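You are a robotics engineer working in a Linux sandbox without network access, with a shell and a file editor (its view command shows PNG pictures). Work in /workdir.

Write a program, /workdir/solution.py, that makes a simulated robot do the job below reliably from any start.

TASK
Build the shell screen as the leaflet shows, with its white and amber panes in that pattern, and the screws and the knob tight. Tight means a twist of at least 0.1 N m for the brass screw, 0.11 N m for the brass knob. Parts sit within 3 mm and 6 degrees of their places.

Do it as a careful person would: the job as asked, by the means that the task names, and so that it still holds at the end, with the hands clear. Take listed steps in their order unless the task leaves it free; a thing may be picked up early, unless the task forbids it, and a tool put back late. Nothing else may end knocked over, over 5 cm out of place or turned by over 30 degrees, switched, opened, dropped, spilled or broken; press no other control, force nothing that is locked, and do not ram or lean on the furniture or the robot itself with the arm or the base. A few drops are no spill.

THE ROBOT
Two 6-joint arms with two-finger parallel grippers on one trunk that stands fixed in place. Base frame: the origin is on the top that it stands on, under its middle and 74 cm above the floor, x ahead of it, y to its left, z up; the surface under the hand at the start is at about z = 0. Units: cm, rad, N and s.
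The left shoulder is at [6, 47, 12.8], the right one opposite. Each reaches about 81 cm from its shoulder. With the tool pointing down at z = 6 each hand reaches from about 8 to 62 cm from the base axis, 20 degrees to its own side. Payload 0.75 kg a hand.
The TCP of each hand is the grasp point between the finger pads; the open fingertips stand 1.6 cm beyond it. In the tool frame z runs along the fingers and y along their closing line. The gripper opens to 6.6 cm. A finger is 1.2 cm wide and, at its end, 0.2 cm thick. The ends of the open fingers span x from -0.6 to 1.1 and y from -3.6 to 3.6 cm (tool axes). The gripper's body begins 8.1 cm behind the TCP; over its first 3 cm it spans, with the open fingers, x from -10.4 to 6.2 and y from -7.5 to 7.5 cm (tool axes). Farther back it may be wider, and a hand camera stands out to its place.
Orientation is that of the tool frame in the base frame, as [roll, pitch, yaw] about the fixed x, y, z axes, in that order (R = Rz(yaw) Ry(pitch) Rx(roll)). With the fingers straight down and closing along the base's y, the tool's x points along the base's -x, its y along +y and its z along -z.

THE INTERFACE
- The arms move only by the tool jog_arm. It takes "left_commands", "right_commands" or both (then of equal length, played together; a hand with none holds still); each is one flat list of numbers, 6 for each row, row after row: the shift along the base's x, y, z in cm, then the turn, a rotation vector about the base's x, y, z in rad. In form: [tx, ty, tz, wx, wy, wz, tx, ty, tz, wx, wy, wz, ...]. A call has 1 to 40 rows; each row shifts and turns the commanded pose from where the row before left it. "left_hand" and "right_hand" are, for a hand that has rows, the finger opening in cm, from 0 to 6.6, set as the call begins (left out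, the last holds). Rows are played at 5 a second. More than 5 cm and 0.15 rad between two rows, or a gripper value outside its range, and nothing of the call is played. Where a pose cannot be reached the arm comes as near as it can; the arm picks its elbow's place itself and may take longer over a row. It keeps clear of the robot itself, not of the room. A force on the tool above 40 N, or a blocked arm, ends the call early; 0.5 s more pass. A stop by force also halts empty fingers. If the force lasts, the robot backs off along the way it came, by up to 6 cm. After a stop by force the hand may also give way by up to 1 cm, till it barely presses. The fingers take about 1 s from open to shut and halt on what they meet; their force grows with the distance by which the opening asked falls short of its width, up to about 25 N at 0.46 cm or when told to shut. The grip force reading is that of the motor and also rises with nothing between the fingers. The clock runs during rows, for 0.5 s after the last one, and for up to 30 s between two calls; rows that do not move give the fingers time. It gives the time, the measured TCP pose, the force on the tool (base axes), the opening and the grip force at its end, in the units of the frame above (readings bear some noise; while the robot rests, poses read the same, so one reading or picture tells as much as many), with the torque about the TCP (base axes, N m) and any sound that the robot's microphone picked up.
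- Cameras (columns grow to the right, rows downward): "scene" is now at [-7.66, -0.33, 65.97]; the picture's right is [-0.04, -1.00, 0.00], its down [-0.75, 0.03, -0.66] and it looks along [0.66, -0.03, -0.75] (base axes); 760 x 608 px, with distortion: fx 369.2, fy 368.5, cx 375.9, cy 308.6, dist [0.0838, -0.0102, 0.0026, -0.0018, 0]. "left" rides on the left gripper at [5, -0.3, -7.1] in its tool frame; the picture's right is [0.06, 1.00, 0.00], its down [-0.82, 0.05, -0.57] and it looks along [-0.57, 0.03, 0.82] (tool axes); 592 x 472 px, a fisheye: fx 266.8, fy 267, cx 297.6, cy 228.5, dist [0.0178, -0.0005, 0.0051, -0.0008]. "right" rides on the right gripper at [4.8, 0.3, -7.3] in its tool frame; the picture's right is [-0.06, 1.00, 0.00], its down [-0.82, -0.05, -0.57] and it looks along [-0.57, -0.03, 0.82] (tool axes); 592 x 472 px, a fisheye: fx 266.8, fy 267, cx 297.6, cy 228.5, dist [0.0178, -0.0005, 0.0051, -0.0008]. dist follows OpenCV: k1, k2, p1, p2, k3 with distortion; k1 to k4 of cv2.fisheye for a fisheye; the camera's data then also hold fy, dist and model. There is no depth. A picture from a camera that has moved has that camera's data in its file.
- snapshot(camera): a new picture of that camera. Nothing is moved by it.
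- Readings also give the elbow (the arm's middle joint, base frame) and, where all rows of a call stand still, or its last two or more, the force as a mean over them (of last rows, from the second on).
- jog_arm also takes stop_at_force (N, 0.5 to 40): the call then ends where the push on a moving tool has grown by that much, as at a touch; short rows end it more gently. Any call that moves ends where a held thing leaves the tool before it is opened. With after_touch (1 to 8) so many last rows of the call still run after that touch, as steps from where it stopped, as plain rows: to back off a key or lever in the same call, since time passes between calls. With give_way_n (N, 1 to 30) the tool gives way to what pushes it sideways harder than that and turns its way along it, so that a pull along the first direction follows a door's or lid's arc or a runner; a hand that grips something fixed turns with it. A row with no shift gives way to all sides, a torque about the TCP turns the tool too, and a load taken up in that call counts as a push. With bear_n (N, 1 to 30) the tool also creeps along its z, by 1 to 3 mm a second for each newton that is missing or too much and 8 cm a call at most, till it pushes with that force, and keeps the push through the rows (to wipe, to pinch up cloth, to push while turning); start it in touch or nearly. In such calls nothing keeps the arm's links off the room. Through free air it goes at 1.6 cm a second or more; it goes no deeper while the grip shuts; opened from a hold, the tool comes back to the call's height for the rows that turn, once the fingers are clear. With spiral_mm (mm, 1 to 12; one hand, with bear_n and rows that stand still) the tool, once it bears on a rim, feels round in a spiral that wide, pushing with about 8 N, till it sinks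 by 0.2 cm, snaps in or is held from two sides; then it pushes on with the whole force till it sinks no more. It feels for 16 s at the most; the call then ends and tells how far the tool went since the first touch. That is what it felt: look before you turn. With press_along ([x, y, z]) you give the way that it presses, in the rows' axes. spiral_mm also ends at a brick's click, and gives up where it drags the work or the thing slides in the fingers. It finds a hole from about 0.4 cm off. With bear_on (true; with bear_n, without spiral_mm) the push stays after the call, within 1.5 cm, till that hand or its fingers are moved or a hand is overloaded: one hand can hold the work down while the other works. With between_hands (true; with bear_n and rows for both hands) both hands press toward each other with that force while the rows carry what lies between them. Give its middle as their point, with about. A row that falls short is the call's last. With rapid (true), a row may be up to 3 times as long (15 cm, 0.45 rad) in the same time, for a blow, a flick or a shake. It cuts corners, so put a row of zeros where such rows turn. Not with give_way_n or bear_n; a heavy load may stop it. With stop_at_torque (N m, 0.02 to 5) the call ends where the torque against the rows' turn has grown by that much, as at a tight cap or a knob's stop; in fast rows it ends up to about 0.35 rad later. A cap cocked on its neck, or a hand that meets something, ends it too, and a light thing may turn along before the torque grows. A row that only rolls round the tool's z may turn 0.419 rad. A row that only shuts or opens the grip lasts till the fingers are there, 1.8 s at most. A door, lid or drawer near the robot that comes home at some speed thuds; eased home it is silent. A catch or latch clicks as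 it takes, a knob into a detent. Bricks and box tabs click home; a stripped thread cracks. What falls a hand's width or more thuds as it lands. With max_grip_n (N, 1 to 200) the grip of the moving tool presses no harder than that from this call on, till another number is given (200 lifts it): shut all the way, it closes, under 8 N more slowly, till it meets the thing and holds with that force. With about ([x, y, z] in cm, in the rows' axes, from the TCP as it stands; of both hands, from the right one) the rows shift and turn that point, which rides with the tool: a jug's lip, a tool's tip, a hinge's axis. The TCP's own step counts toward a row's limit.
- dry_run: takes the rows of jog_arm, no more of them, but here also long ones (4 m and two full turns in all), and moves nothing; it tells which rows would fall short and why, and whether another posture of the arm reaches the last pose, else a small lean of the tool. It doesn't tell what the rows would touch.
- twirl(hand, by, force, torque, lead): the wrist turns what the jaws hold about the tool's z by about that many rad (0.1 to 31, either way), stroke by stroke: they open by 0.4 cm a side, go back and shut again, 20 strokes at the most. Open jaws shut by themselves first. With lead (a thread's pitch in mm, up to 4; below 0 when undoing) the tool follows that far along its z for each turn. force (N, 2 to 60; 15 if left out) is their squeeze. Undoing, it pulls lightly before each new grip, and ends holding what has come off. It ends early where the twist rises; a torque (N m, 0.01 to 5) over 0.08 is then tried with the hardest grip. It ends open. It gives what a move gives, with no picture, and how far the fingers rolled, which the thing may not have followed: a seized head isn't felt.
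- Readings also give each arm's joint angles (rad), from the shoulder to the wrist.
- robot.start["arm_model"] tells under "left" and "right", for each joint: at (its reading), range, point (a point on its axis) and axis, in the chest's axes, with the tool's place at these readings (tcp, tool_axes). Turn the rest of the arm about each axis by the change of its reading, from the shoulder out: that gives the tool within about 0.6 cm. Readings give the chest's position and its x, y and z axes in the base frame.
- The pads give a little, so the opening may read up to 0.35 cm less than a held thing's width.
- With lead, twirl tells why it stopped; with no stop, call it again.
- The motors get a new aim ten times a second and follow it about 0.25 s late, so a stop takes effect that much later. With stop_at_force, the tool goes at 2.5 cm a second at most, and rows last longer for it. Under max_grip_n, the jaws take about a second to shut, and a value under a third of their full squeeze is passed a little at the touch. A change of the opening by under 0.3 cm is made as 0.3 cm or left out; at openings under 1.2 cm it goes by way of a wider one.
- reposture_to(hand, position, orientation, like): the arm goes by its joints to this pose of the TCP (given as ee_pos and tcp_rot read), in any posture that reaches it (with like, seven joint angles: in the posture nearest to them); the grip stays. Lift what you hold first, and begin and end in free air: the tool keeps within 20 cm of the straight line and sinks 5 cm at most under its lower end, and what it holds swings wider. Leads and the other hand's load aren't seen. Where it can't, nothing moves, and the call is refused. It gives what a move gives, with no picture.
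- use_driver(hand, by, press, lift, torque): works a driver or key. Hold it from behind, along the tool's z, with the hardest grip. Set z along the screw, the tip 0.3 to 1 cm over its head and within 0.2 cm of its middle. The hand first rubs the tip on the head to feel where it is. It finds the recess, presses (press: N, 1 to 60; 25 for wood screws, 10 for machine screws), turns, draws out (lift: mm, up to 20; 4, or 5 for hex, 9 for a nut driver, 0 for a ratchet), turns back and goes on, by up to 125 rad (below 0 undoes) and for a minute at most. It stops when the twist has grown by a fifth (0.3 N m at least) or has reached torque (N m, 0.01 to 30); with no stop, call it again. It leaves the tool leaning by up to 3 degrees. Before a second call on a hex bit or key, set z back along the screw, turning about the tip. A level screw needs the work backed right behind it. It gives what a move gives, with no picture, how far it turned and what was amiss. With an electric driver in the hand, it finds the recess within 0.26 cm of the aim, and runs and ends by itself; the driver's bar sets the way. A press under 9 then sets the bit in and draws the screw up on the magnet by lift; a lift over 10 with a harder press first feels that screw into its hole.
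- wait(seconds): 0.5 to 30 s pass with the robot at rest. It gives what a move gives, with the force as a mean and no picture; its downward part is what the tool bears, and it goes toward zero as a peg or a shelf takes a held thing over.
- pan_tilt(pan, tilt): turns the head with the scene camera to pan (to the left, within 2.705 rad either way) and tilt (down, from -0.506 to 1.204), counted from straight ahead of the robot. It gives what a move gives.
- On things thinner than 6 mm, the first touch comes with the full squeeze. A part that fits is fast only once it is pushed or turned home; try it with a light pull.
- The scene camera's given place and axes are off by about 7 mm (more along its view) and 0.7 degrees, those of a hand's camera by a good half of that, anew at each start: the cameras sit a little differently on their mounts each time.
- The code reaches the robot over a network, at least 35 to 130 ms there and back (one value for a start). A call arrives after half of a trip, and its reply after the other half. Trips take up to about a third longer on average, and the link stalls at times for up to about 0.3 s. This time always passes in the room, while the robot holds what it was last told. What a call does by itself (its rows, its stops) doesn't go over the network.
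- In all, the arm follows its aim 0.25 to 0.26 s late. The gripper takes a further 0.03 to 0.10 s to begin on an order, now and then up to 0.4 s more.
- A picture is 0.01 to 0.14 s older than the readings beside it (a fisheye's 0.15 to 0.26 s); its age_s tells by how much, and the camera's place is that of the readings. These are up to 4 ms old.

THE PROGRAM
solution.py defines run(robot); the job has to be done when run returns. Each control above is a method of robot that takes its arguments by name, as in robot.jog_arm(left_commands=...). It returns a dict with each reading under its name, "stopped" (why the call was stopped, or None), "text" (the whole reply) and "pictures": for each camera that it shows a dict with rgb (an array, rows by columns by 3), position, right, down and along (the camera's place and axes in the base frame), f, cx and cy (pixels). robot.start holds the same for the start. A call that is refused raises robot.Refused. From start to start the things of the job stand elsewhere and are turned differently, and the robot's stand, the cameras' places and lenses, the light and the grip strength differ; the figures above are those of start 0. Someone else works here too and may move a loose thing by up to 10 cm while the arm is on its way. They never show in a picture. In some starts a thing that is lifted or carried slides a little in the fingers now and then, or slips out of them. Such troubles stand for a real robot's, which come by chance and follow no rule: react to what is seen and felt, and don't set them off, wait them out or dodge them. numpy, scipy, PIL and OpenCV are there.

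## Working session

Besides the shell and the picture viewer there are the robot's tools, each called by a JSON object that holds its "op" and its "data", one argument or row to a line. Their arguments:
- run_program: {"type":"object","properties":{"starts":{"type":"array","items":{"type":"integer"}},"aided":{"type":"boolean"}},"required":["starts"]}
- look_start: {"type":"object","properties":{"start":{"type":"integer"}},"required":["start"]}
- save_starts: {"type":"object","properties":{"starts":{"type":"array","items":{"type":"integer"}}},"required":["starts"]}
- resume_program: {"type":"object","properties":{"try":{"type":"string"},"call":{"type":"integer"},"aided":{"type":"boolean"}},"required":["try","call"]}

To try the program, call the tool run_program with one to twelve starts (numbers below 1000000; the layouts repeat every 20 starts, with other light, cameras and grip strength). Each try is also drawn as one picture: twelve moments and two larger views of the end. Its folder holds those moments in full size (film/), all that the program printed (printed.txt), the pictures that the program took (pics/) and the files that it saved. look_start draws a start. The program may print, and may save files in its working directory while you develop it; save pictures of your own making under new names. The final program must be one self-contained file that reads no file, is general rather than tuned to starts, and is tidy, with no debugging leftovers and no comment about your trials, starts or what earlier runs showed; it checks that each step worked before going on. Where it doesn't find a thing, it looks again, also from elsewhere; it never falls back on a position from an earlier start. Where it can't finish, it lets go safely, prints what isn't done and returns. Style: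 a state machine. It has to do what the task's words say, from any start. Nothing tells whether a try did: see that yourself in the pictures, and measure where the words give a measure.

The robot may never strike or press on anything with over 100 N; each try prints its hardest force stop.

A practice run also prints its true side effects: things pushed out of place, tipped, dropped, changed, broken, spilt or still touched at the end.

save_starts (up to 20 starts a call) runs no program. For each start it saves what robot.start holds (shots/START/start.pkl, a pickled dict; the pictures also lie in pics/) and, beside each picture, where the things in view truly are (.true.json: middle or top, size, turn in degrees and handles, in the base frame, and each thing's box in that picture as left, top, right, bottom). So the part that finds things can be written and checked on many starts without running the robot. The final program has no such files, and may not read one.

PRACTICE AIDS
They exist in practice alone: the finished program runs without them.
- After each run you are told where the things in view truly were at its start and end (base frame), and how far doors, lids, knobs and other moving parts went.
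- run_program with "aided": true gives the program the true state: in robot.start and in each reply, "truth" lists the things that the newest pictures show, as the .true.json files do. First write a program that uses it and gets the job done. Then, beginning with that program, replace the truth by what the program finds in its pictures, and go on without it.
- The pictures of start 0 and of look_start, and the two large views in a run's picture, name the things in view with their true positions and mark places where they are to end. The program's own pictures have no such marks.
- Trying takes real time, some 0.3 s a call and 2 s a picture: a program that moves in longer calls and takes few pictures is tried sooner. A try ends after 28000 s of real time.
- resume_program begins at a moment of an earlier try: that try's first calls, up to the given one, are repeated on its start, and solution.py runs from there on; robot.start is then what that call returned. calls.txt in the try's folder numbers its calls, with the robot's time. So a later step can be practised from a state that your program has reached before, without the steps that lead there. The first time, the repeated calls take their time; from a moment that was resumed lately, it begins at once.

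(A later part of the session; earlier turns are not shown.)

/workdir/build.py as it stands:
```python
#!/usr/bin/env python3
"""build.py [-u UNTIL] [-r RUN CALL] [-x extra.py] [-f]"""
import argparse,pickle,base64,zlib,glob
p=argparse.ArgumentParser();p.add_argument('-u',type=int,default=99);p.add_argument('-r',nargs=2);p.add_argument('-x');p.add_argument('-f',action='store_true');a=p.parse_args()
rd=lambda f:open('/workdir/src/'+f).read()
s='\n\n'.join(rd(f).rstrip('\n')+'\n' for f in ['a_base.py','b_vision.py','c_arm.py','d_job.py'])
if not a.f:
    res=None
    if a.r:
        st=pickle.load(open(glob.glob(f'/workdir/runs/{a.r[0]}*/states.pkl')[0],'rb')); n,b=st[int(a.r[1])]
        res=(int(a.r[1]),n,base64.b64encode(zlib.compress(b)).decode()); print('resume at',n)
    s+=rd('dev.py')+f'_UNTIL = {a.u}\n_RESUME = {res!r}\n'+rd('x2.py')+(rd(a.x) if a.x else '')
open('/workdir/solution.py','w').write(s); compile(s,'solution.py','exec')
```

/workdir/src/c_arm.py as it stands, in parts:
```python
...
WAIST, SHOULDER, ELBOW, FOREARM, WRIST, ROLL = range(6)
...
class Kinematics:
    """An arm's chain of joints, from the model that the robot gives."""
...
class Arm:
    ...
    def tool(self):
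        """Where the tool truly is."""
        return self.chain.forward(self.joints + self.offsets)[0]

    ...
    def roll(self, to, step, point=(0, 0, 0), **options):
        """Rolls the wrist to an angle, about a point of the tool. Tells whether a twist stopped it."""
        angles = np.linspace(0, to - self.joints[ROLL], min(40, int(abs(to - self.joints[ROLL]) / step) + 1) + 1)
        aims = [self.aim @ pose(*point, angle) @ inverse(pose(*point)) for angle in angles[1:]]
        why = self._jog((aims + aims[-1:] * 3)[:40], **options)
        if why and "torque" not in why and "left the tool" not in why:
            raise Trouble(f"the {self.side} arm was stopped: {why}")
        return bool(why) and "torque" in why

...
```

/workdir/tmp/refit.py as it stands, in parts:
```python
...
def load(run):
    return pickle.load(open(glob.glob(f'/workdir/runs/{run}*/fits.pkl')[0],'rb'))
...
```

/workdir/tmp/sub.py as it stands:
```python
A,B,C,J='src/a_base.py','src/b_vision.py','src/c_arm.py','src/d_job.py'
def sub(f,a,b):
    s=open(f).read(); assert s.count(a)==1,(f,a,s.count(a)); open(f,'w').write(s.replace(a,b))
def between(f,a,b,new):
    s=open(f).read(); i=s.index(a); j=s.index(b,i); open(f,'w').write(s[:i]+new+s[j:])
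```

```bash
cd /workdir && sed -n '20,110p' runs/048_start3/printed.txt | cut -c1-200
```

```text
   #626 grip (0,) w 2.44 force 33.0
   #627 right -> (32.49,4.96,17.93|0.0,-17.2,13.8) err [0.61 -0.47 -0.02|-0.4 -0.3 -0.9] F [8.2, 11.2, 5.3] w 2.44 T
   #628 right -> (32.06,5.29,17.93|0.0,-17.2,13.8) err [0.95 -0.58 0.09|-0.4 -0.6 -0.4] F [-2.0, -15.4, -2.7] w 2.44 T
   #629 grip (5,) w 5.04 force 0.1
   #630 right -> (28.82,3.54,23.43|0.0,-27.5,13.3) err [-0.09 -0.04 -0.12|0.1 0.1 0.1] F [0.6, 1.8, -0.8] w 5.04 
   #631 fit 34 score 0.95 at (23.15,2.43,-0.01|0.0,0.1,13.1) moved [0.13 0.23 -0.01|0.0 0.1 -0.3] sd [0.04 0.02 0.03|0.1 0.1 0.1]
   #632 right -> (22.00,-31.00,26.00|0.0,-0.0,34.4) err [-0.00 0.10 0.11|-0.2 -0.6 0.1] F [2.5, 3.6, 2.2] w 5.04 
   #632 clear_lean [0.00 0.00 0.00|0.0 0.0 0.0]
   #633 right -> (14.07,-17.46,8.41|0.0,-17.2,97.0) err [0.08 0.04 0.16|0.4 -0.5 0.3] F [-0.8, -0.2, -1.0] w 3.64 
   #634 fit 2 score 0.88 at (13.99,-16.65,0.13|0.0,-0.1,96.7) moved [0.09 -0.02 -0.10|-0.0 -0.0 -0.3] sd [0.11 0.02 0.20|0.8 1.6 1.4]
   #634 fit 2 score 0.54 at (14.02,-16.63,0.29|0.0,-0.0,-67.8) moved [-0.11 0.05 0.06|-0.0 -0.1 15.3] sd [0.13 0.04 0.24|0.8 1.5 1.6]
   #634 best_lie [True] 0.88 (13.99,-16.65,0.13|0.0,-0.1,96.7)
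   #634 clear_lean [0.00 0.00 0.00|0.0 0.0 0.0]
   #635 right -> (14.08,-17.37,8.31|0.0,-17.3,96.7) err [0.11 0.03 0.27|0.3 -0.1 -0.3] F [0.6, 0.9, 2.1] w 3.64 
== #635 t=1311 GRASP step 13 screw frame (23.18,2.43,-0.00|0.0,0.0,13.1)
   #636 right -> (14.08,-17.37,5.31|0.0,-17.3,96.7) err [-0.06 0.11 0.06|0.2 -0.3 0.2] F [-0.2, -2.5, -1.3] w 2.66 
   #637 fit 2 score 0.91 at (13.96,-16.61,0.10|0.0,-0.1,96.4) moved [0.04 0.03 -0.03|-0.0 0.0 -0.3] sd [0.05 0.01 0.07|0.4 0.4 1.1]
   #638 right -> (14.04,-17.34,3.09|0.0,-17.2,96.4) err [-0.08 0.15 -0.01|0.1 0.1 0.0] F [-1.5, 0.6, 0.0] w 2.66 
   #639 right -> (14.04,-17.34,2.29|0.0,-17.2,96.4) err [0.00 0.03 0.02|-0.1 0.0 0.0] F [-1.2, -1.0, -2.9] w 2.66 
   #640 right -> (14.04,-17.30,2.05|0.0,-17.1,96.4) err [-0.00 0.02 -0.07|0.0 -0.1 -0.3] F [1.7, -0.2, -1.8] w 2.66 T
   #641 right -> (14.04,-17.30,1.80|0.0,-17.1,96.4) err [0.00 0.04 0.02|0.1 -0.0 -0.4] F [4.2, 3.0, 7.1] w 2.63 T
   #642 right -> (14.04,-17.30,1.55|0.0,-17.1,96.4) err [0.02 0.04 0.27|0.2 0.1 -0.4] F [-0.8, -6.8, 13.3] w 2.6 T
   #643 grip (0, 200) w 0.34 force 33.4
   #644 right -> (14.06,-17.23,5.83|-0.1,-17.4,96.2) err [0.01 -0.07 -0.20|-0.4 0.1 -0.1] F [1.6, 2.7, -0.6] w 0.34 
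   #645 find_held held (-0.75,0.00,-1.25|98.7,0.0,90.0) 
== #645 t=1327 PARK step 13 screw frame (23.18,2.43,-0.00|0.0,0.0,13.1)
== #645 t=1327 HAND_OVER step 13 screw frame (23.18,2.43,-0.00|0.0,0.0,13.1)
   #646 right -> (20.00,0.00,28.00|0.0,-49.3,90.0) err [-0.13 -0.40 0.01|-0.3 -0.0 0.1] F [-2.3, -3.2, -5.0] w 0.34 
   #647 find_held held (-0.75,0.00,-1.25|98.7,0.0,90.0) 
   #648 left -> (19.99,4.77,30.57|-49.8,-0.2,-0.0) err [0.03 0.29 -0.06|0.3 0.3 -0.6] F [-2.4, 2.9, -5.1] w 3.08 
   #649 fit SCREW score 0.20 at (19.93,0.15,26.74|49.8,0.2,-180.0) moved [-0.03 0.06 0.00|0.0 0.0 0.0] sd [0.15 0.13 0.24|1.1 1.1 1.1]
   #650 left -> (19.99,3.09,29.15|-49.8,-0.2,-0.0) err [0.05 -0.01 0.18|-0.2 -0.0 -0.4] F [3.0, -5.7, 3.3] w 3.08 
   #651 left -> (20.00,2.48,28.63|-49.8,-0.2,-0.0) err [0.16 0.02 0.10|-0.2 -0.0 0.2] F [0.5, 0.1, -1.3] w 3.08 
   #652 left -> (20.00,2.48,28.63|-49.8,-0.2,-0.0) err [-0.01 0.02 0.10|-0.1 -0.0 -0.2] F [-1.6, 1.2, -3.0] w 3.08 
   #653 grip (0,) w 0.98 force 33.0
   #654 grip (2.34,) w 2.35 force 0.0
   #655 right -> (19.82,-4.12,31.59|0.1,-49.6,90.1) err [-0.06 -0.18 0.38|0.4 -0.5 0.1] F [2.7, 5.2, 3.9] w 2.35 
   #656 right -> (22.00,-31.00,26.00|0.0,-0.0,34.4) err [0.10 0.04 -0.10|0.1 -0.1 -0.4] F [0.2, 1.5, -2.4] w 2.35 
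   #657 left -> (19.96,16.48,28.80|-49.9,-0.2,-0.2) err [-0.10 0.06 0.44|-0.3 -0.7 -0.5] F [2.4, -3.9, 3.8] w 0.98 
   #658 left -> (15.00,20.00,22.51|0.0,-0.0,-0.0) err [0.12 -0.17 -0.27|0.1 -0.0 0.5] F [2.1, -3.6, 1.9] w 0.98 
   #659 fit SCREW score 0.57 at (14.72,19.81,19.17|-0.4,0.0,-179.6) moved [0.36 -0.01 -0.01|-0.2 -0.1 -0.0] sd [0.04 0.03 0.03|0.8 1.2 0.6]
   #659 find_held held (-0.44,0.01,-3.09|-0.2,-0.0,180.0) 
== #659 t=1361 PARK step 13 screw frame (23.18,2.43,-0.00|0.0,0.0,13.1)
== #659 t=1361 CARRY step 13 screw frame (23.18,2.43,-0.00|0.0,0.0,13.1)
   #660 right -> (33.37,-11.63,27.83|0.0,-37.2,103.1) err [-0.01 -0.09 -0.19|-0.7 -0.3 0.1] F [-1.9, -2.1, -3.1] w 6.55 
   #661 left -> (33.92,4.91,22.52|0.0,0.0,13.1) err [-0.21 -0.02 0.51|-0.6 -0.3 0.1] F [-10.7, 13.6, -9.6] w 0.98 
   #662 fit 34 score 0.90 at (22.93,2.46,0.09|-0.2,0.1,13.0) moved [-0.24 0.09 0.09|-0.2 0.1 -0.0] sd [0.04 0.02 0.04|0.0 0.1 0.1]
   #663 fit 34 score 0.86 at (23.31,2.51,-0.02|-0.1,-0.3,13.2) moved [0.33 -0.10 -0.03|-0.0 -0.3 0.1] sd [0.02 0.02 0.02|0.1 0.1 0.1]
   #662 fit SCREW score 0.83 at (33.34,4.76,19.89|-0.1,1.0,-166.8) moved [-0.02 -0.02 -0.01|-0.3 0.8 -0.0] sd [0.05 0.02 0.03|0.7 1.2 0.6]
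   #663 fit SCREW score 0.27 at (33.34,4.76,19.92|-0.1,1.0,-166.8) moved [0.00 -0.00 0.03|-0.0 -0.0 -0.0] sd [0.05 0.04 0.08|0.7 1.1 0.6]
   #663 find_held held (-0.41,0.04,-3.10|-0.6,0.8,180.0) 
   #663 sight_both foot -0.00 -0.18 2.06 rot [ -1.57  -0.16 179.95] held [0.41 0.04 3.1 ] [([33.4, 4.5, 21.0], -81.0, 2), ([12.8, 0.0, 17.2], 84.0, 0)]
== #663 t=1369 INSERT step 13 screw frame (23.01,2.49,0.00|-0.0,0.0,13.3)
   #664 left -> (33.71,5.00,21.43|-0.0,0.0,13.3) err [-0.02 -0.12 -0.26|0.1 0.2 0.1] F [-2.6, 4.3, -3.2] w 0.98 
   #668 fit 34 score 0.90 at (22.95,2.47,-0.06|-0.0,0.1,13.1) moved [-0.06 -0.01 -0.06|0.0 0.0 -0.2] sd [0.04 0.01 0.03|0.0 0.1 0.1]
   #669 fit 34 score 0.84 at (23.03,2.51,-0.01|-0.0,-0.0,13.3) moved [0.06 0.01 -0.01|0.0 -0.0 0.1] sd [0.02 0.02 0.02|0.1 0.1 0.1]
   #668 fit SCREW score 0.87 at (33.34,5.02,18.24|-0.6,1.5,-166.5) moved [-0.01 -0.00 -0.01|-0.1 0.7 0.0] sd [0.03 0.02 0.03|0.7 0.9 0.6]
   #669 fit SCREW score 0.36 at (33.34,5.03,18.26|-0.6,1.5,-166.5) moved [0.00 -0.00 0.03|-0.0 -0.0 -0.0] sd [0.04 0.04 0.08|0.7 0.9 0.6]
   #669 find_held held (-0.40,0.04,-3.11|-0.6,1.5,180.0) 
   #669 sight_both foot 0.05 0.09 0.41 rot [   2.4     0.96 -179.7 ] held [0.4  0.04 3.11] [([33.4, 4.7, 19.3], -81.0, 3), ([12.8, 0.0, 17.2], 84.0, 0)]
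   #671 aim [0 0] calls 8 foot -0.06 0.05 0.46 rot [   2.42    0.89 -179.77] held [0.4  0.04 3.11] [([33.3, 4.6, 19.3], -81.0, 3), ([12.8, 0.0, 17.2], 84.0, 0)]
   #672 dip 1.16 (33.77,4.86,20.37|1.1,0.3,13.5) F [5.3, -6.5, 4.0]
   #673 fit 34 score 0.89 at (23.07,2.41,-0.04|-0.1,0.0,13.2) moved [0.04 -0.09 -0.03|-0.1 0.0 0.0] sd [0.03 0.02 0.03|0.0 0.1 0.1]
   #674 fit 34 score 0.85 at (23.02,2.50,-0.00|0.0,0.1,13.3) moved [-0.02 0.03 0.01|0.0 0.0 0.1] sd [0.02 0.02 0.02|0.1 0.1 0.1]
   #673 fit SCREW score 0.67 at (33.33,4.86,17.31|-1.9,1.1,-166.5) moved [-0.01 0.01 0.00|-0.0 -0.1 0.0] sd [0.07 0.04 0.03|0.9 1.7 0.6]
   #674 fit SCREW score 0.00 at (33.33,4.86,17.31|-1.9,1.1,-166.5) moved [-0.00 0.00 0.00|0.0 -0.0 0.0] sd [0.08 0.05 0.09|0.9 1.7 0.6]
   #674 find_held held (-0.38,0.03,-3.11|-0.7,1.4,180.0) 
   #674 sight_both foot -0.04 -0.06 -0.51 rot [   1.71    2.98 -179.75] held [0.38 0.03 3.11] [([33.4, 4.5, 18.3], -81.0, 4), ([12.8, 0.0, 17.2], 84.0, 0)]
   #675 left -> (33.74,4.99,19.47|-0.0,0.0,13.3) err [0.06 -0.03 0.32|-0.3 -0.5 0.1] F [7.6, -9.7, 10.9] w 0.95 T
== #675 t=1386 FASTEN step 13 screw frame (23.05,2.48,-0.01|-0.0,0.0,13.3)
   #676 right -> (22.00,-31.00,26.00|0.0,-0.0,34.4) err [0.06 0.03 0.05|0.2 -0.2 -0.4] F [3.5, 1.7, 3.7] w 6.55 
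   #677 roll (2.85, 0.2) {} -> False at -0.42 Tz 0.030 (33.34,4.50,19.80|0.7,-1.3,-80.8) w 0.95 
   #678 grip (2.58,) w 2.55 force 0.0
   #679 roll (-2.85, 0.4) {} -> False at 1.98 Tz -0.005 (33.56,5.04,19.93|-0.3,0.8,57.7) w 2.55 [([33.4, 4.5, 17.7], -179.0, 0), ([12.9, -0.4, 17.2], 84.0, 0), ([41.4, -30.1, 1.8], -94.0, 0)]
   #680 fit 34 score 0.74 at (23.09,2.30,-0.02|0.0,0.0,13.9) moved [-0.01 -0.18 -0.01|0.0 -0.0 0.6] sd [0.02 0.01 0.02|0.0 0.1 0.1]
   #681 left -> (33.41,4.92,19.80|0.0,-0.0,57.7) err [0.12 0.03 -0.26|-0.1 0.6 0.4] F [-3.9, 7.5, -5.7] w 2.55 
   #682 left -> (33.41,4.92,19.80|0.0,-0.0,57.7) err [0.13 -0.01 -0.17|-0.1 0.1 0.2] F [5.7, -8.6, 4.5] w 2.55 
   #683 left -> (33.41,4.92,19.80|0.0,-0.0,57.7) err [0.02 0.06 -0.05|-0.2 0.1 -0.1] F [7.4, -9.8, 4.9] w 2.55 
   #684 grip (0,) w 0.95 force 33.4
   #685 roll (2.85, 0.2) {'stop_at_torque': 0.05} -> False at 1.13 Tz 0.061 (33.41,4.99,19.74|0.1,-0.5,8.7) w 0.95 
   #686 grip (2.58,) w 2.55 force 0.1
FASTEN: the left arm fell short
== #687 t=1413 RECOVER step 13 screw frame (23.08,2.29,-0.01|-0.0,0.0,13.9)
   #688 grip (4.05,) w 4.06 force 0.0
   #689 grip (6.6,) w 6.55 force 0.0
   #690 left -> (22.00,31.00,26.00|0.0,-0.0,-34.4) err [0.07 0.29 0.24|-0.4 -0.6 0.7] F [1.0, 0.6, 0.2] w 4.06 
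== #691 t=1425 PARK step 13 screw frame (23.12,2.35,0.00|-0.0,-0.0,14.0)
== #691 t=1425 FASTEN step 13 screw frame (23.12,2.35,0.00|-0.0,-0.0,14.0)
   #692 left -> (33.47,4.94,21.27|-0.0,-0.0,14.0) err [0.04 -0.10 -0.14|-0.5 0.2 -0.1] F [7.3, -11.6, 5.1] w 2.55 
FASTEN: the left arm fell short
== #693 t=1432 RECOVER step 13 screw frame (23.12,2.35,0.00|-0.0,-0.0,14.0)
```

```bash
cd /workdir && cat > tmp/e1.py <<'EOF'
exec(open('/workdir/tmp/sub.py').read())
sub(C,'''        """Rolls the wrist to an angle, about a point of the tool. Tells whether a twist stopped it."""
        angles = np.linspace(0, to - self.joints[ROLL], min(40, int(abs(to - self.joints[ROLL]) / step) + 1) + 1)
''','''        """Rolls the wrist to a clockwise angle, about a point of the tool. Tells whether a twist stopped it."""
        turn = to + self.sign * self.joints[ROLL]
        angles = np.linspace(0, turn, min(40, int(abs(turn) / step) + 1) + 1)
''')
EOF
python3 tmp/e1.py
python3 - <<'EOF'
exec(open('/workdir/tmp/refit.py').read())
st=pickle.load(open('/workdir/shots/3/start.pkl','rb'))
for s in ('left','right'):
    c=Kinematics(st['arm_model'][s],st['chest position']); print(s,c.axes[ROLL]@c.tool[:3,2],c.limits[ROLL])
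EOF
cat >> src/x9.py <<'EOF'
def _after_resume(job): job.setbacks = 0
EOF
./build.py -r 048_start3 675 -x x9.py
```

```text
left -0.9999997119460542 [-2.97  2.97]
right 0.9999997493841329 [-2.97  2.97]
resume at fasten
```

{"op": "resume_program", "data": {
  "try": "048_start3",
  "call": 675,
  "aided": true
}}

```text
start 3: the program ran to its end; ended at 2719 s after 554 calls; force stops 0; side effects: none; picture: runs/049_start3/film.png
truly, at the start (base frame, cm): screen frame middle [32.9, -2.7, 8.4], turned 91.0 degrees; white pane middle [22.3, 29.7, 3.4], turned -87.0 degrees; amber pane middle [34.2, 30.4, 3.4], turned -87.0 degrees; white pane middle [26.2, 29.9, 3.4], turned -87.0 degrees; amber pane middle [38.2, 30.6, 3.4], turned -87.0 degrees; white pane middle [30.2, 30.1, 3.4], turned -87.0 degrees; amber pane middle [42.2, 30.8, 3.4], turned -87.0 degrees; grooved post middle [26.9, 18.9, 8.3], turned -87.0 degrees; grooved post middle [38.9, 19.6, 8.3], turned -87.0 degrees; cross bar middle [34.6, -29.5, 1.2], turned -90.0 degrees; cross bar middle [29.8, -29.2, 1.2], turned -99.0 degrees; cross bar middle [25.0, -28.8, 1.2], turned -92.0 degrees; top rail middle [33.1, -22.6, 1.9], turned -4.0 degrees; brass screw middle [41.6, -36.2, 1.4], turned -94.0 degrees; brass screw middle [41.4, -39.7, 1.4], turned -94.0 degrees; brass knob middle [41.6, -30.0, 1.8], turned -94.0 degrees
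truly, at the end (base frame, cm): screen frame middle [23.8, -1.9, 8.4], turned 162.0 degrees; white pane middle [17.4, 0.1, 6.0], turned -18.0 degrees; amber pane middle [30.1, -3.9, 13.6], turned -18.0 degrees; white pane middle [23.8, -1.9, 13.6], turned -18.0 degrees; amber pane middle [17.4, 0.1, 13.6], turned -17.0 degrees; white pane middle [30.1, -4.0, 6.0], turned -17.0 degrees; amber pane middle [23.8, -1.9, 6.0], turned -18.0 degrees; grooved post middle [20.6, -0.9, 8.9], turned -18.0 degrees; grooved post middle [27.0, -2.9, 8.9], turned -18.0 degrees; cross bar middle [30.1, -4.0, 9.8], turned 162.0 degrees; cross bar middle [23.8, -1.9, 9.8], turned 162.0 degrees; cross bar middle [17.5, 0.1, 9.8], turned 162.0 degrees; top rail middle [23.8, -1.9, 17.6], turned -18.0 degrees; brass screw middle [33.8, -5.2, 17.2], turned 45.0 degrees; brass screw middle [13.8, 1.3, 17.2], turned 31.0 degrees; brass knob middle [23.8, -1.9, 19.2], turned -152.0 degrees
.0 -0.0 -0.0] sd [0.01 0.01 0.01|0.0 0.1 0.0]
   #1211 right -> (23.51,-1.78,20.13|0.0,-0.0,-133.5) err [0.04 -0.07 -0.04|-0.0 0.0 0.0] F [0.0, 0.8, -0.2] w 4.0 
   #1212 grip (0,) w 2.52 force 32.8
   #1213 dip 0.60 (23.58,-1.86,20.08|0.1,-0.1,-133.4) F [-0.7, -2.9, 2.0]
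   #1214 roll (2.85, 0.2) {'stop_at_torque': 0.14} -> False at 2.85 Tz 0.086 (23.63,-1.90,20.00|0.3,-0.2,-99.5) w 2.52 
   #1215 grip (4.0600000000000005,) w 4.03 force 0.1
   #1216 dip -0.40 (23.62,-1.74,20.34|0.2,0.6,-100.0) F [6.5, 11.9, 5.7]
   #1217 roll (-2.85, 0.4) {} -> False at -2.85 Tz -0.060 (23.47,-1.86,20.22|-0.1,0.2,-133.1) w 4.03 [([33.8, -5.2, 17.2], 45.0, 0), ([13.8, 1.3, 17.2], 31.0, 0), ([23.8, -1.9, 19.2], -12.0, 0)]
   #1218 fit 34 score 0.76 at (23.58,-1.71,-0.01|-0.0,0.0,-17.4) moved [0.01 -0.01 -0.01|-0.0 -0.0 0.0] sd [0.01 0.01 0.01|0.0 0.1 0.0]
   #1219 right -> (23.51,-1.78,20.13|0.0,-0.0,-133.0) err [0.02 0.04 0.03|0.1 -0.0 0.0] F [-1.2, -5.5, -3.0] w 4.03 
   #1220 grip (0,) w 2.52 force 33.7
   #1221 dip 0.60 (23.64,-1.80,20.15|0.2,0.1,-133.1) F [-2.6, -8.8, -0.4]
   #1222 jog_arm STOP stopped in row 15 (right hand): the torque grew by the amount asked; the commanded pose is now the measured on 
   #1222 roll (2.85, 0.2) {'stop_at_torque': 0.14} -> True at -0.16 Tz -0.230 (23.73,-1.67,20.07|0.1,-0.6,72.9) w 2.49 
   #1223 jog_arm STOP stopped in row 3 (right hand): the torque grew by the amount asked; the commanded pose is now the measured one 
   #1223 roll (2.85, 0.1) {'stop_at_torque': 0.14} -> True at -0.14 Tz -0.151 (23.73,-1.67,20.07|0.1,-0.6,71.5) w 2.49 
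   #1224 grip (4.0600000000000005,) w 4.06 force 0.1
   #1225 dip -0.40 (23.78,-1.63,20.09|0.1,-0.7,71.8) F [5.8, 11.4, 5.8]
   #1226 right -> (23.78,-1.63,23.09|0.1,-0.7,71.8) err [-0.06 -0.12 0.13|0.0 -0.0 0.2] F [-2.0, -3.5, -3.3] w 4.06 
== #1226 t=2710 CHECK step 17 knob frame (23.57,-1.70,-0.00|0.0,0.0,-17.4)
   #1227 right -> (23.68,-1.74,23.43|0.0,0.0,-17.4) err [-0.06 0.08 -0.04|0.2 0.2 0.6] F [0.9, 4.0, 1.0] w 4.06 
   #1228 fit 34 score 0.91 at (23.62,-1.85,-0.04|-0.1,0.0,-17.5) moved [0.09 -0.13 -0.04|-0.1 -0.0 -0.1] sd [0.04 0.01 0.02|0.0 0.1 0.0]
   #1228 fit KNOB score 1.00 at (23.62,-1.79,17.83|-0.0,0.0,-17.5) moved [0.00 0.00 0.01|-0.0 -0.0 -0.0] sd [0.06 0.02 0.11|0.5 1.1 0.6]
   #1229 right -> (22.00,-31.00,26.00|0.0,-0.0,34.4) err [0.12 0.01 0.04|0.0 -0.2 0.2] F [2.3, 3.8, 2.9] w 4.06 
== #1229 t=2719 FINISH step 18 knob frame (23.61,-1.78,-0.00|0.0,0.0,-17.5)
calls 1229 real 1819
```

```bash
cd /workdir && grep -nE "^==|DROPPED|^[A-Z_]+:|heard|STOP| drive " runs/049_start3/printed.txt | cut -c1-170
```

```text
1:== #675 t=1386 FASTEN step 13 screw frame (23.05,2.48,-0.01|-0.0,0.0,13.3)
57:   #730 jog_arm STOP stopped in row 12 (left hand): the torque grew by the amount asked; the commanded pose is now the measured one 
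59:   #731 jog_arm STOP stopped in row 3 (left hand): the torque grew by the amount asked; the commanded pose is now the measured one 
63:== #733 t=1542 CHECK step 13 screw frame (23.50,3.59,-0.01|-0.0,0.0,10.1)
68:== #736 t=1550 PARK step 14 screwdriver frame (23.51,3.68,-0.01|-0.0,0.0,10.1)
79:== #746 t=1575 FIND step 14 screwdriver frame (23.43,-1.63,-0.01|0.0,0.0,-17.6)
83:== #749 t=1585 GRASP step 14 screwdriver frame (23.43,-1.63,-0.01|0.0,0.0,-17.6)
106:== #756 t=1596 STAND_UP step 14 screwdriver frame (23.43,-1.63,-0.01|0.0,0.0,-17.6)
266:STAND_UP: the screwdriver has to be taken anew
267:== #813 t=1745 RECOVER step 14 screwdriver frame (23.43,-1.63,-0.01|0.0,0.0,-17.6)
271:== #817 t=1758 PARK step 14 screwdriver frame (23.76,-1.74,0.00|0.0,-0.0,-17.7)
272:== #817 t=1758 FIND step 14 screwdriver frame (23.76,-1.74,0.00|0.0,-0.0,-17.7)
273:== #817 t=1758 SEARCH step 14 screwdriver frame (23.76,-1.74,0.00|0.0,-0.0,-17.7)
293:== #823 t=1777 GRASP step 14 screwdriver frame (23.76,-1.74,0.00|0.0,-0.0,-17.7)
316:== #831 t=1789 PARK step 14 screwdriver frame (23.76,-1.74,0.00|0.0,-0.0,-17.7)
317:== #831 t=1789 STAND_UP step 14 screwdriver frame (23.76,-1.74,0.00|0.0,-0.0,-17.7)
489:STAND_UP: the screwdriver has to be taken anew
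490:== #888 t=1941 RECOVER step 14 screwdriver frame (23.76,-1.74,0.00|0.0,-0.0,-17.7)
494:== #892 t=1953 PARK step 14 screwdriver frame (23.76,-1.74,0.00|0.0,-0.0,-17.7)
495:== #892 t=1953 FIND step 14 screwdriver frame (23.76,-1.74,0.00|0.0,-0.0,-17.7)
496:== #892 t=1953 SEARCH step 14 screwdriver frame (23.76,-1.74,0.00|0.0,-0.0,-17.7)
516:== #898 t=1972 GRASP step 14 screwdriver frame (23.76,-1.74,0.00|0.0,-0.0,-17.7)
540:== #907 t=1986 PARK step 14 screwdriver frame (23.76,-1.74,0.00|0.0,-0.0,-17.7)
541:== #907 t=1986 STAND_UP step 14 screwdriver frame (23.76,-1.74,0.00|0.0,-0.0,-17.7)
589:   DROPPED screwdriver [([12.5, -21.0, 1.0], -78.0, 154)]
590:CARRY: dev drop
591:== #944 t=2073 RECOVER step 14 screwdriver frame (23.76,-1.74,0.00|0.0,-0.0,-17.7)
596:== #949 t=2084 PARK step 14 screwdriver frame (23.76,-1.74,0.00|0.0,-0.0,-17.7)
597:== #949 t=2084 SEARCH step 14 screwdriver frame (23.76,-1.74,0.00|0.0,-0.0,-17.7)
617:== #955 t=2100 GRASP step 14 screwdriver frame (23.76,-1.74,0.00|0.0,-0.0,-17.7)
627:== #962 t=2110 PARK step 14 screwdriver frame (23.76,-1.74,0.00|0.0,-0.0,-17.7)
628:== #962 t=2110 STAND_UP step 14 screwdriver frame (23.76,-1.74,0.00|0.0,-0.0,-17.7)
769:== #1012 t=2229 CARRY step 14 screwdriver frame (23.76,-1.74,0.00|0.0,-0.0,-17.7)
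779:== #1016 t=2240 TIGHTEN step 14 screwdriver frame (23.69,-1.73,0.00|0.1,0.0,-17.7)
791:   #1033 drive False foot -0.02 -0.23 -0.50 rot [ -2.94   3.13 -98.83] held [0.29 0.54 6.88] [([33.8, -5.2, 17.2], 67.0, 0), ([13.8, 1.3, 17.2], 53.0, 0)]
803:   #1056 jog_arm STOP stopped in row 6 (right hand): the torque grew by the amount asked; the commanded pose is now the measured one 
805:   #1056 drive True foot -0.29 0.06 -0.37 rot [  3.45  -5.79 120.93] held [0.58 0.57 6.82] [([33.8, -5.2, 17.2], 67.0, 0), ([13.8, 1.3, 17.2], 39.0, 0)]
807:   #1058 jog_arm STOP stopped in row 4 (right hand): the torque grew by the amount asked; the commanded pose is now the measured one 
809:   #1058 drive True foot -0.22 0.12 -0.37 rot [  2.98  -5.66 112.  ] held [0.58 0.57 6.82] [([33.8, -5.2, 17.2], 67.0, 0), ([13.8, 1.4, 17.2], 30.0, 0)]
811:== #1059 t=2324 CARRY step 15 screwdriver frame (23.68,-1.75,0.00|0.1,0.0,-17.7)
821:== #1063 t=2330 TIGHTEN step 15 screwdriver frame (23.67,-1.75,-0.00|0.1,0.0,-17.5)
831:TIGHTEN: the screwdriver has tilted in the fingers
832:== #1075 t=2349 RECOVER step 15 screwdriver frame (23.69,-1.81,-0.00|0.1,0.0,-17.5)
837:== #1080 t=2366 PARK step 15 screwdriver frame (23.73,-1.77,0.00|0.0,-0.0,-17.6)
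838:== #1080 t=2366 STAND_UP step 15 screwdriver frame (23.73,-1.77,0.00|0.0,-0.0,-17.6)
883:== #1094 t=2401 CARRY step 15 screwdriver frame (23.73,-1.77,0.00|0.0,-0.0,-17.6)
893:== #1098 t=2413 TIGHTEN step 15 screwdriver frame (23.73,-1.81,-0.00|0.0,0.0,-17.5)
904:   #1119 jog_arm STOP stopped in row 17 (right hand): the torque grew by the amount asked; the commanded pose is now the measured on 
906:   #1119 drive True foot -0.33 -0.40 -0.44 rot [-7.7  -0.11 29.32] held [-0.08  0.3   6.73] [([33.9, -5.0, 17.2], 53.0, 1), ([13.8, 1.5, 17.2], 30.0, 1)]
908:   #1121 jog_arm STOP stopped in row 3 (right hand): the torque grew by the amount asked; the commanded pose is now the measured one 
910:   #1121 drive True foot -0.30 -0.55 -0.51 rot [-7.7  -0.27 22.38] held [-0.08  0.3   6.73] [([33.8, -5.2, 17.2], 44.0, 0), ([13.8, 1.3, 17.2], 30.0, 0)]
912:== #1122 t=2455 STOW step 16 screwdriver frame (23.68,-1.79,-0.01|0.0,0.0,-17.6)
923:== #1132 t=2492 PARK step 17 knob frame (23.68,-1.79,-0.01|0.0,0.0,-17.6)
924:== #1132 t=2492 FIND step 17 knob frame (23.68,-1.79,-0.01|0.0,0.0,-17.6)
927:== #1135 t=2498 GRASP step 17 knob frame (23.68,-1.79,-0.01|0.0,0.0,-17.6)
936:== #1142 t=2509 CARRY step 17 knob frame (23.68,-1.79,-0.01|0.0,0.0,-17.6)
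945:== #1146 t=2517 INSERT step 17 knob frame (23.72,-1.85,-0.01|0.0,0.0,-17.4)
962:== #1155 t=2529 FASTEN step 17 knob frame (23.78,-1.76,-0.00|0.0,0.0,-17.4)
1029:   #1222 jog_arm STOP stopped in row 15 (right hand): the torque grew by the amount asked; the commanded pose is now the measured on 
1031:   #1223 jog_arm STOP stopped in row 3 (right hand): the torque grew by the amount asked; the commanded pose is now the measured one 
1036:== #1226 t=2710 CHECK step 17 knob frame (23.57,-1.70,-0.00|0.0,0.0,-17.4)
1041:== #1229 t=2719 FINISH step 18 knob frame (23.61,-1.78,-0.00|0.0,0.0,-17.5)
```

View /workdir/runs/049_start3/film.png

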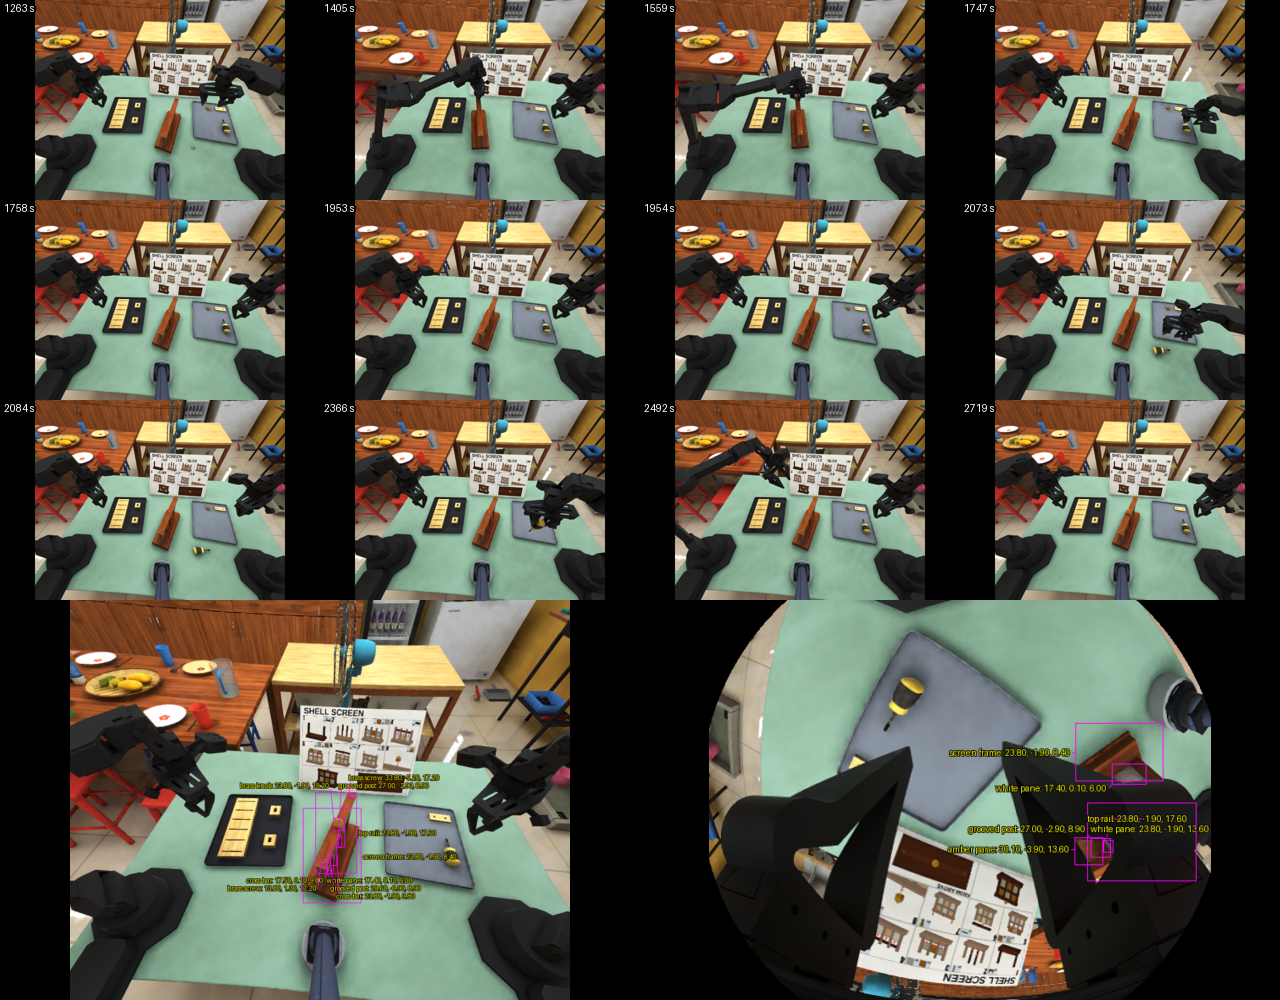

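```bash
cd /workdir && sed -n '83,266p' runs/049_start3/printed.txt | grep -E "find_held|grip|==|STAND" | cut -c1-170; echo; sed -n '293,489p' runs/049_start3/printed.txt | grep -E "find_held|==|STAND|grip .0, 200" | cut -c1-170; echo; sed -n '516,831p' runs/049_start3/printed.txt | grep -E "find_held|==|STAND|grip .0, 200" | cut -c1-170
```

```text
== #749 t=1585 GRASP step 14 screwdriver frame (23.43,-1.63,-0.01|0.0,0.0,-17.6)
   #754 grip (0, 200) w 3.33 force 32.9
   #756 find_held held (-6.37,0.09,-2.44|-10.5,-74.5,-170.1) [([28.3, -37.0, 5.8], -7.0, 1)]
== #756 t=1596 STAND_UP step 14 screwdriver frame (23.43,-1.63,-0.01|0.0,0.0,-17.6)
   #758 find_held held (-6.39,0.28,-2.37|-11.6,-75.1,-170.6) [([27.2, -31.8, 13.8], -61.0, 0)]
   #760 grip (0, 12) w 3.36 force 14.6
   #762 grip (0,) w 3.33 force 32.1
   #764 find_held held (-5.62,0.50,-3.78|-7.9,-58.0,-175.3) [([27.5, -31.4, 7.0], -129.0, 90)]
   #766 grip (0, 12) w 3.36 force 14.3
   #768 grip (0,) w 3.3 force 31.8
   #770 find_held held (-3.34,0.57,-6.02|-3.4,-30.9,178.8) [([27.2, -31.0, 6.8], 126.0, 103)]
   #772 grip (0, 12) w 3.33 force 13.8
   #774 grip (0,) w 3.25 force 31.9
   #776 find_held held (-0.61,0.66,-6.85|-4.2,-5.8,179.5) [([27.4, -31.0, 6.9], 127.0, 102)]
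   #778 grip (0, 12) w 3.28 force 14.4
   #780 grip (0,) w 3.22 force 32.0
   #782 find_held held (0.01,0.74,-6.84|-5.0,-0.1,-173.5) [([27.2, -31.1, 6.8], 130.0, 102)]
   #784 grip (0, 12) w 3.25 force 13.8
   #786 grip (0,) w 3.25 force 32.6
   #788 find_held held (0.02,0.87,-6.81|-5.9,0.5,-168.2) [([26.3, -30.0, 7.1], -84.0, 85)]
   #790 grip (0, 12) w 3.25 force 14.0
   #792 grip (0,) w 3.25 force 32.1
   #794 find_held held (-0.11,0.94,-6.77|-6.7,-0.2,-166.7) [([26.4, -29.9, 7.0], -83.0, 84)]
   #796 grip (0, 12) w 3.25 force 14.3
   #798 grip (0,) w 3.22 force 31.5
   #800 find_held held (-0.17,0.93,-6.55|-7.2,0.6,-162.9) [([26.5, -30.3, 7.0], -101.0, 88)]
   #802 grip (0, 12) w 3.25 force 13.8
   #804 grip (0,) w 3.22 force 32.0
   #806 find_held held (-0.13,0.59,-6.48|-4.5,0.7,-158.7) [([26.5, -30.5, 7.0], -132.0, 90)]
   #809 grip (0, 12) w 3.22 force 14.1
   #812 grip (4.8,) w 4.84 force 0.2
STAND_UP: the screwdriver has to be taken anew

== #823 t=1777 GRASP step 14 screwdriver frame (23.76,-1.74,0.00|0.0,-0.0,-17.7)
   #829 grip (0, 200) w 3.33 force 33.5
   #831 find_held held (-6.50,0.08,-2.38|-6.4,-75.0,-174.2) 
== #831 t=1789 PARK step 14 screwdriver frame (23.76,-1.74,0.00|0.0,-0.0,-17.7)
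== #831 t=1789 STAND_UP step 14 screwdriver frame (23.76,-1.74,0.00|0.0,-0.0,-17.7)
   #833 find_held held (-6.45,0.26,-2.35|-6.2,-75.3,-175.9) 
   #839 find_held held (-5.72,0.61,-3.73|2.9,-58.9,171.1) 
   #845 find_held held (-3.51,0.70,-5.93|-1.7,-32.6,173.6) 
   #851 find_held held (-0.74,0.73,-6.92|-3.9,-8.0,173.3) 
   #857 find_held held (0.09,0.73,-6.96|-4.8,-1.0,175.1) 
   #863 find_held held (-0.07,0.87,-6.88|-5.6,-2.2,177.5) 
   #869 find_held held (-0.09,0.95,-6.79|-6.7,-2.0,179.8) 
   #875 find_held held (-0.18,0.93,-6.59|-7.2,-1.6,-177.1) 
   #881 find_held held (-0.09,0.83,-6.51|-6.4,-1.1,-178.4) 
STAND_UP: the screwdriver has to be taken anew

== #898 t=1972 GRASP step 14 screwdriver frame (23.76,-1.74,0.00|0.0,-0.0,-17.7)
   #905 grip (0, 200) w 3.3 force 33.3
   #907 find_held held (-6.95,0.22,-1.45|-8.1,-81.2,-173.8) 
== #907 t=1986 PARK step 14 screwdriver frame (23.76,-1.74,0.00|0.0,-0.0,-17.7)
== #907 t=1986 STAND_UP step 14 screwdriver frame (23.76,-1.74,0.00|0.0,-0.0,-17.7)
   #909 find_held held (-6.92,0.22,-1.15|-7.1,-82.6,-174.8) 
   #915 find_held held (-5.56,0.08,-4.21|-1.1,-54.6,-179.4) 
   #921 find_held held (-2.71,0.01,-6.67|1.0,-22.5,179.5) 
   #927 find_held held (-0.70,-0.08,-7.14|2.3,-4.0,179.0) 
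   #933 find_held held (-0.39,-0.05,-7.15|2.1,-1.3,178.9) 
   #939 find_held held (-0.24,-0.00,-7.17|1.8,-0.1,178.6) 
== #944 t=2073 RECOVER step 14 screwdriver frame (23.76,-1.74,0.00|0.0,-0.0,-17.7)
== #949 t=2084 PARK step 14 screwdriver frame (23.76,-1.74,0.00|0.0,-0.0,-17.7)
== #949 t=2084 SEARCH step 14 screwdriver frame (23.76,-1.74,0.00|0.0,-0.0,-17.7)
== #955 t=2100 GRASP step 14 screwdriver frame (23.76,-1.74,0.00|0.0,-0.0,-17.7)
   #960 grip (0, 200) w 3.33 force 32.9
   #962 find_held held (-7.10,0.12,-1.52|1.9,-80.8,177.3) 
== #962 t=2110 PARK step 14 screwdriver frame (23.76,-1.74,0.00|0.0,-0.0,-17.7)
== #962 t=2110 STAND_UP step 14 screwdriver frame (23.76,-1.74,0.00|0.0,-0.0,-17.7)
   #964 find_held held (-7.09,0.11,-1.52|1.6,-80.8,177.6) 
   #970 find_held held (-5.90,0.52,-4.16|-1.1,-55.6,176.5) 
   #976 find_held held (-3.40,0.68,-6.38|-0.7,-27.2,171.3) 
   #982 find_held held (-0.63,0.60,-7.17|-2.7,-3.4,159.3) 
   #988 find_held held (0.00,0.63,-7.19|-4.5,1.2,157.2) 
   #994 find_held held (-0.00,0.69,-7.16|-5.0,0.9,156.4) 
   #1000 find_held held (0.00,0.79,-7.10|-5.6,0.5,155.3) 
   #1006 find_held held (-0.04,0.87,-7.07|-6.1,-0.7,148.8) 
   #1012 find_held held (-0.03,0.35,-7.06|-3.0,1.1,149.6) 
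== #1012 t=2229 CARRY step 14 screwdriver frame (23.76,-1.74,0.00|0.0,-0.0,-17.7)
   #1016 find_held held (-0.13,0.43,-6.88|-3.7,0.9,149.6) 
== #1016 t=2240 TIGHTEN step 14 screwdriver frame (23.69,-1.73,0.00|0.1,0.0,-17.7)
   #1023 find_held held (-0.29,0.54,-6.88|-3.6,-0.9,149.8) 
   #1046 find_held held (-0.58,0.57,-6.82|-2.8,-2.7,150.7) 
== #1059 t=2324 CARRY step 15 screwdriver frame (23.68,-1.75,0.00|0.1,0.0,-17.7)
   #1063 find_held held (-0.51,0.52,-6.89|-2.2,-2.2,150.7) []
== #1063 t=2330 TIGHTEN step 15 screwdriver frame (23.67,-1.75,-0.00|0.1,0.0,-17.5)
   #1068 find_held held (-0.72,0.60,-6.78|-2.8,-2.3,150.2) []
```

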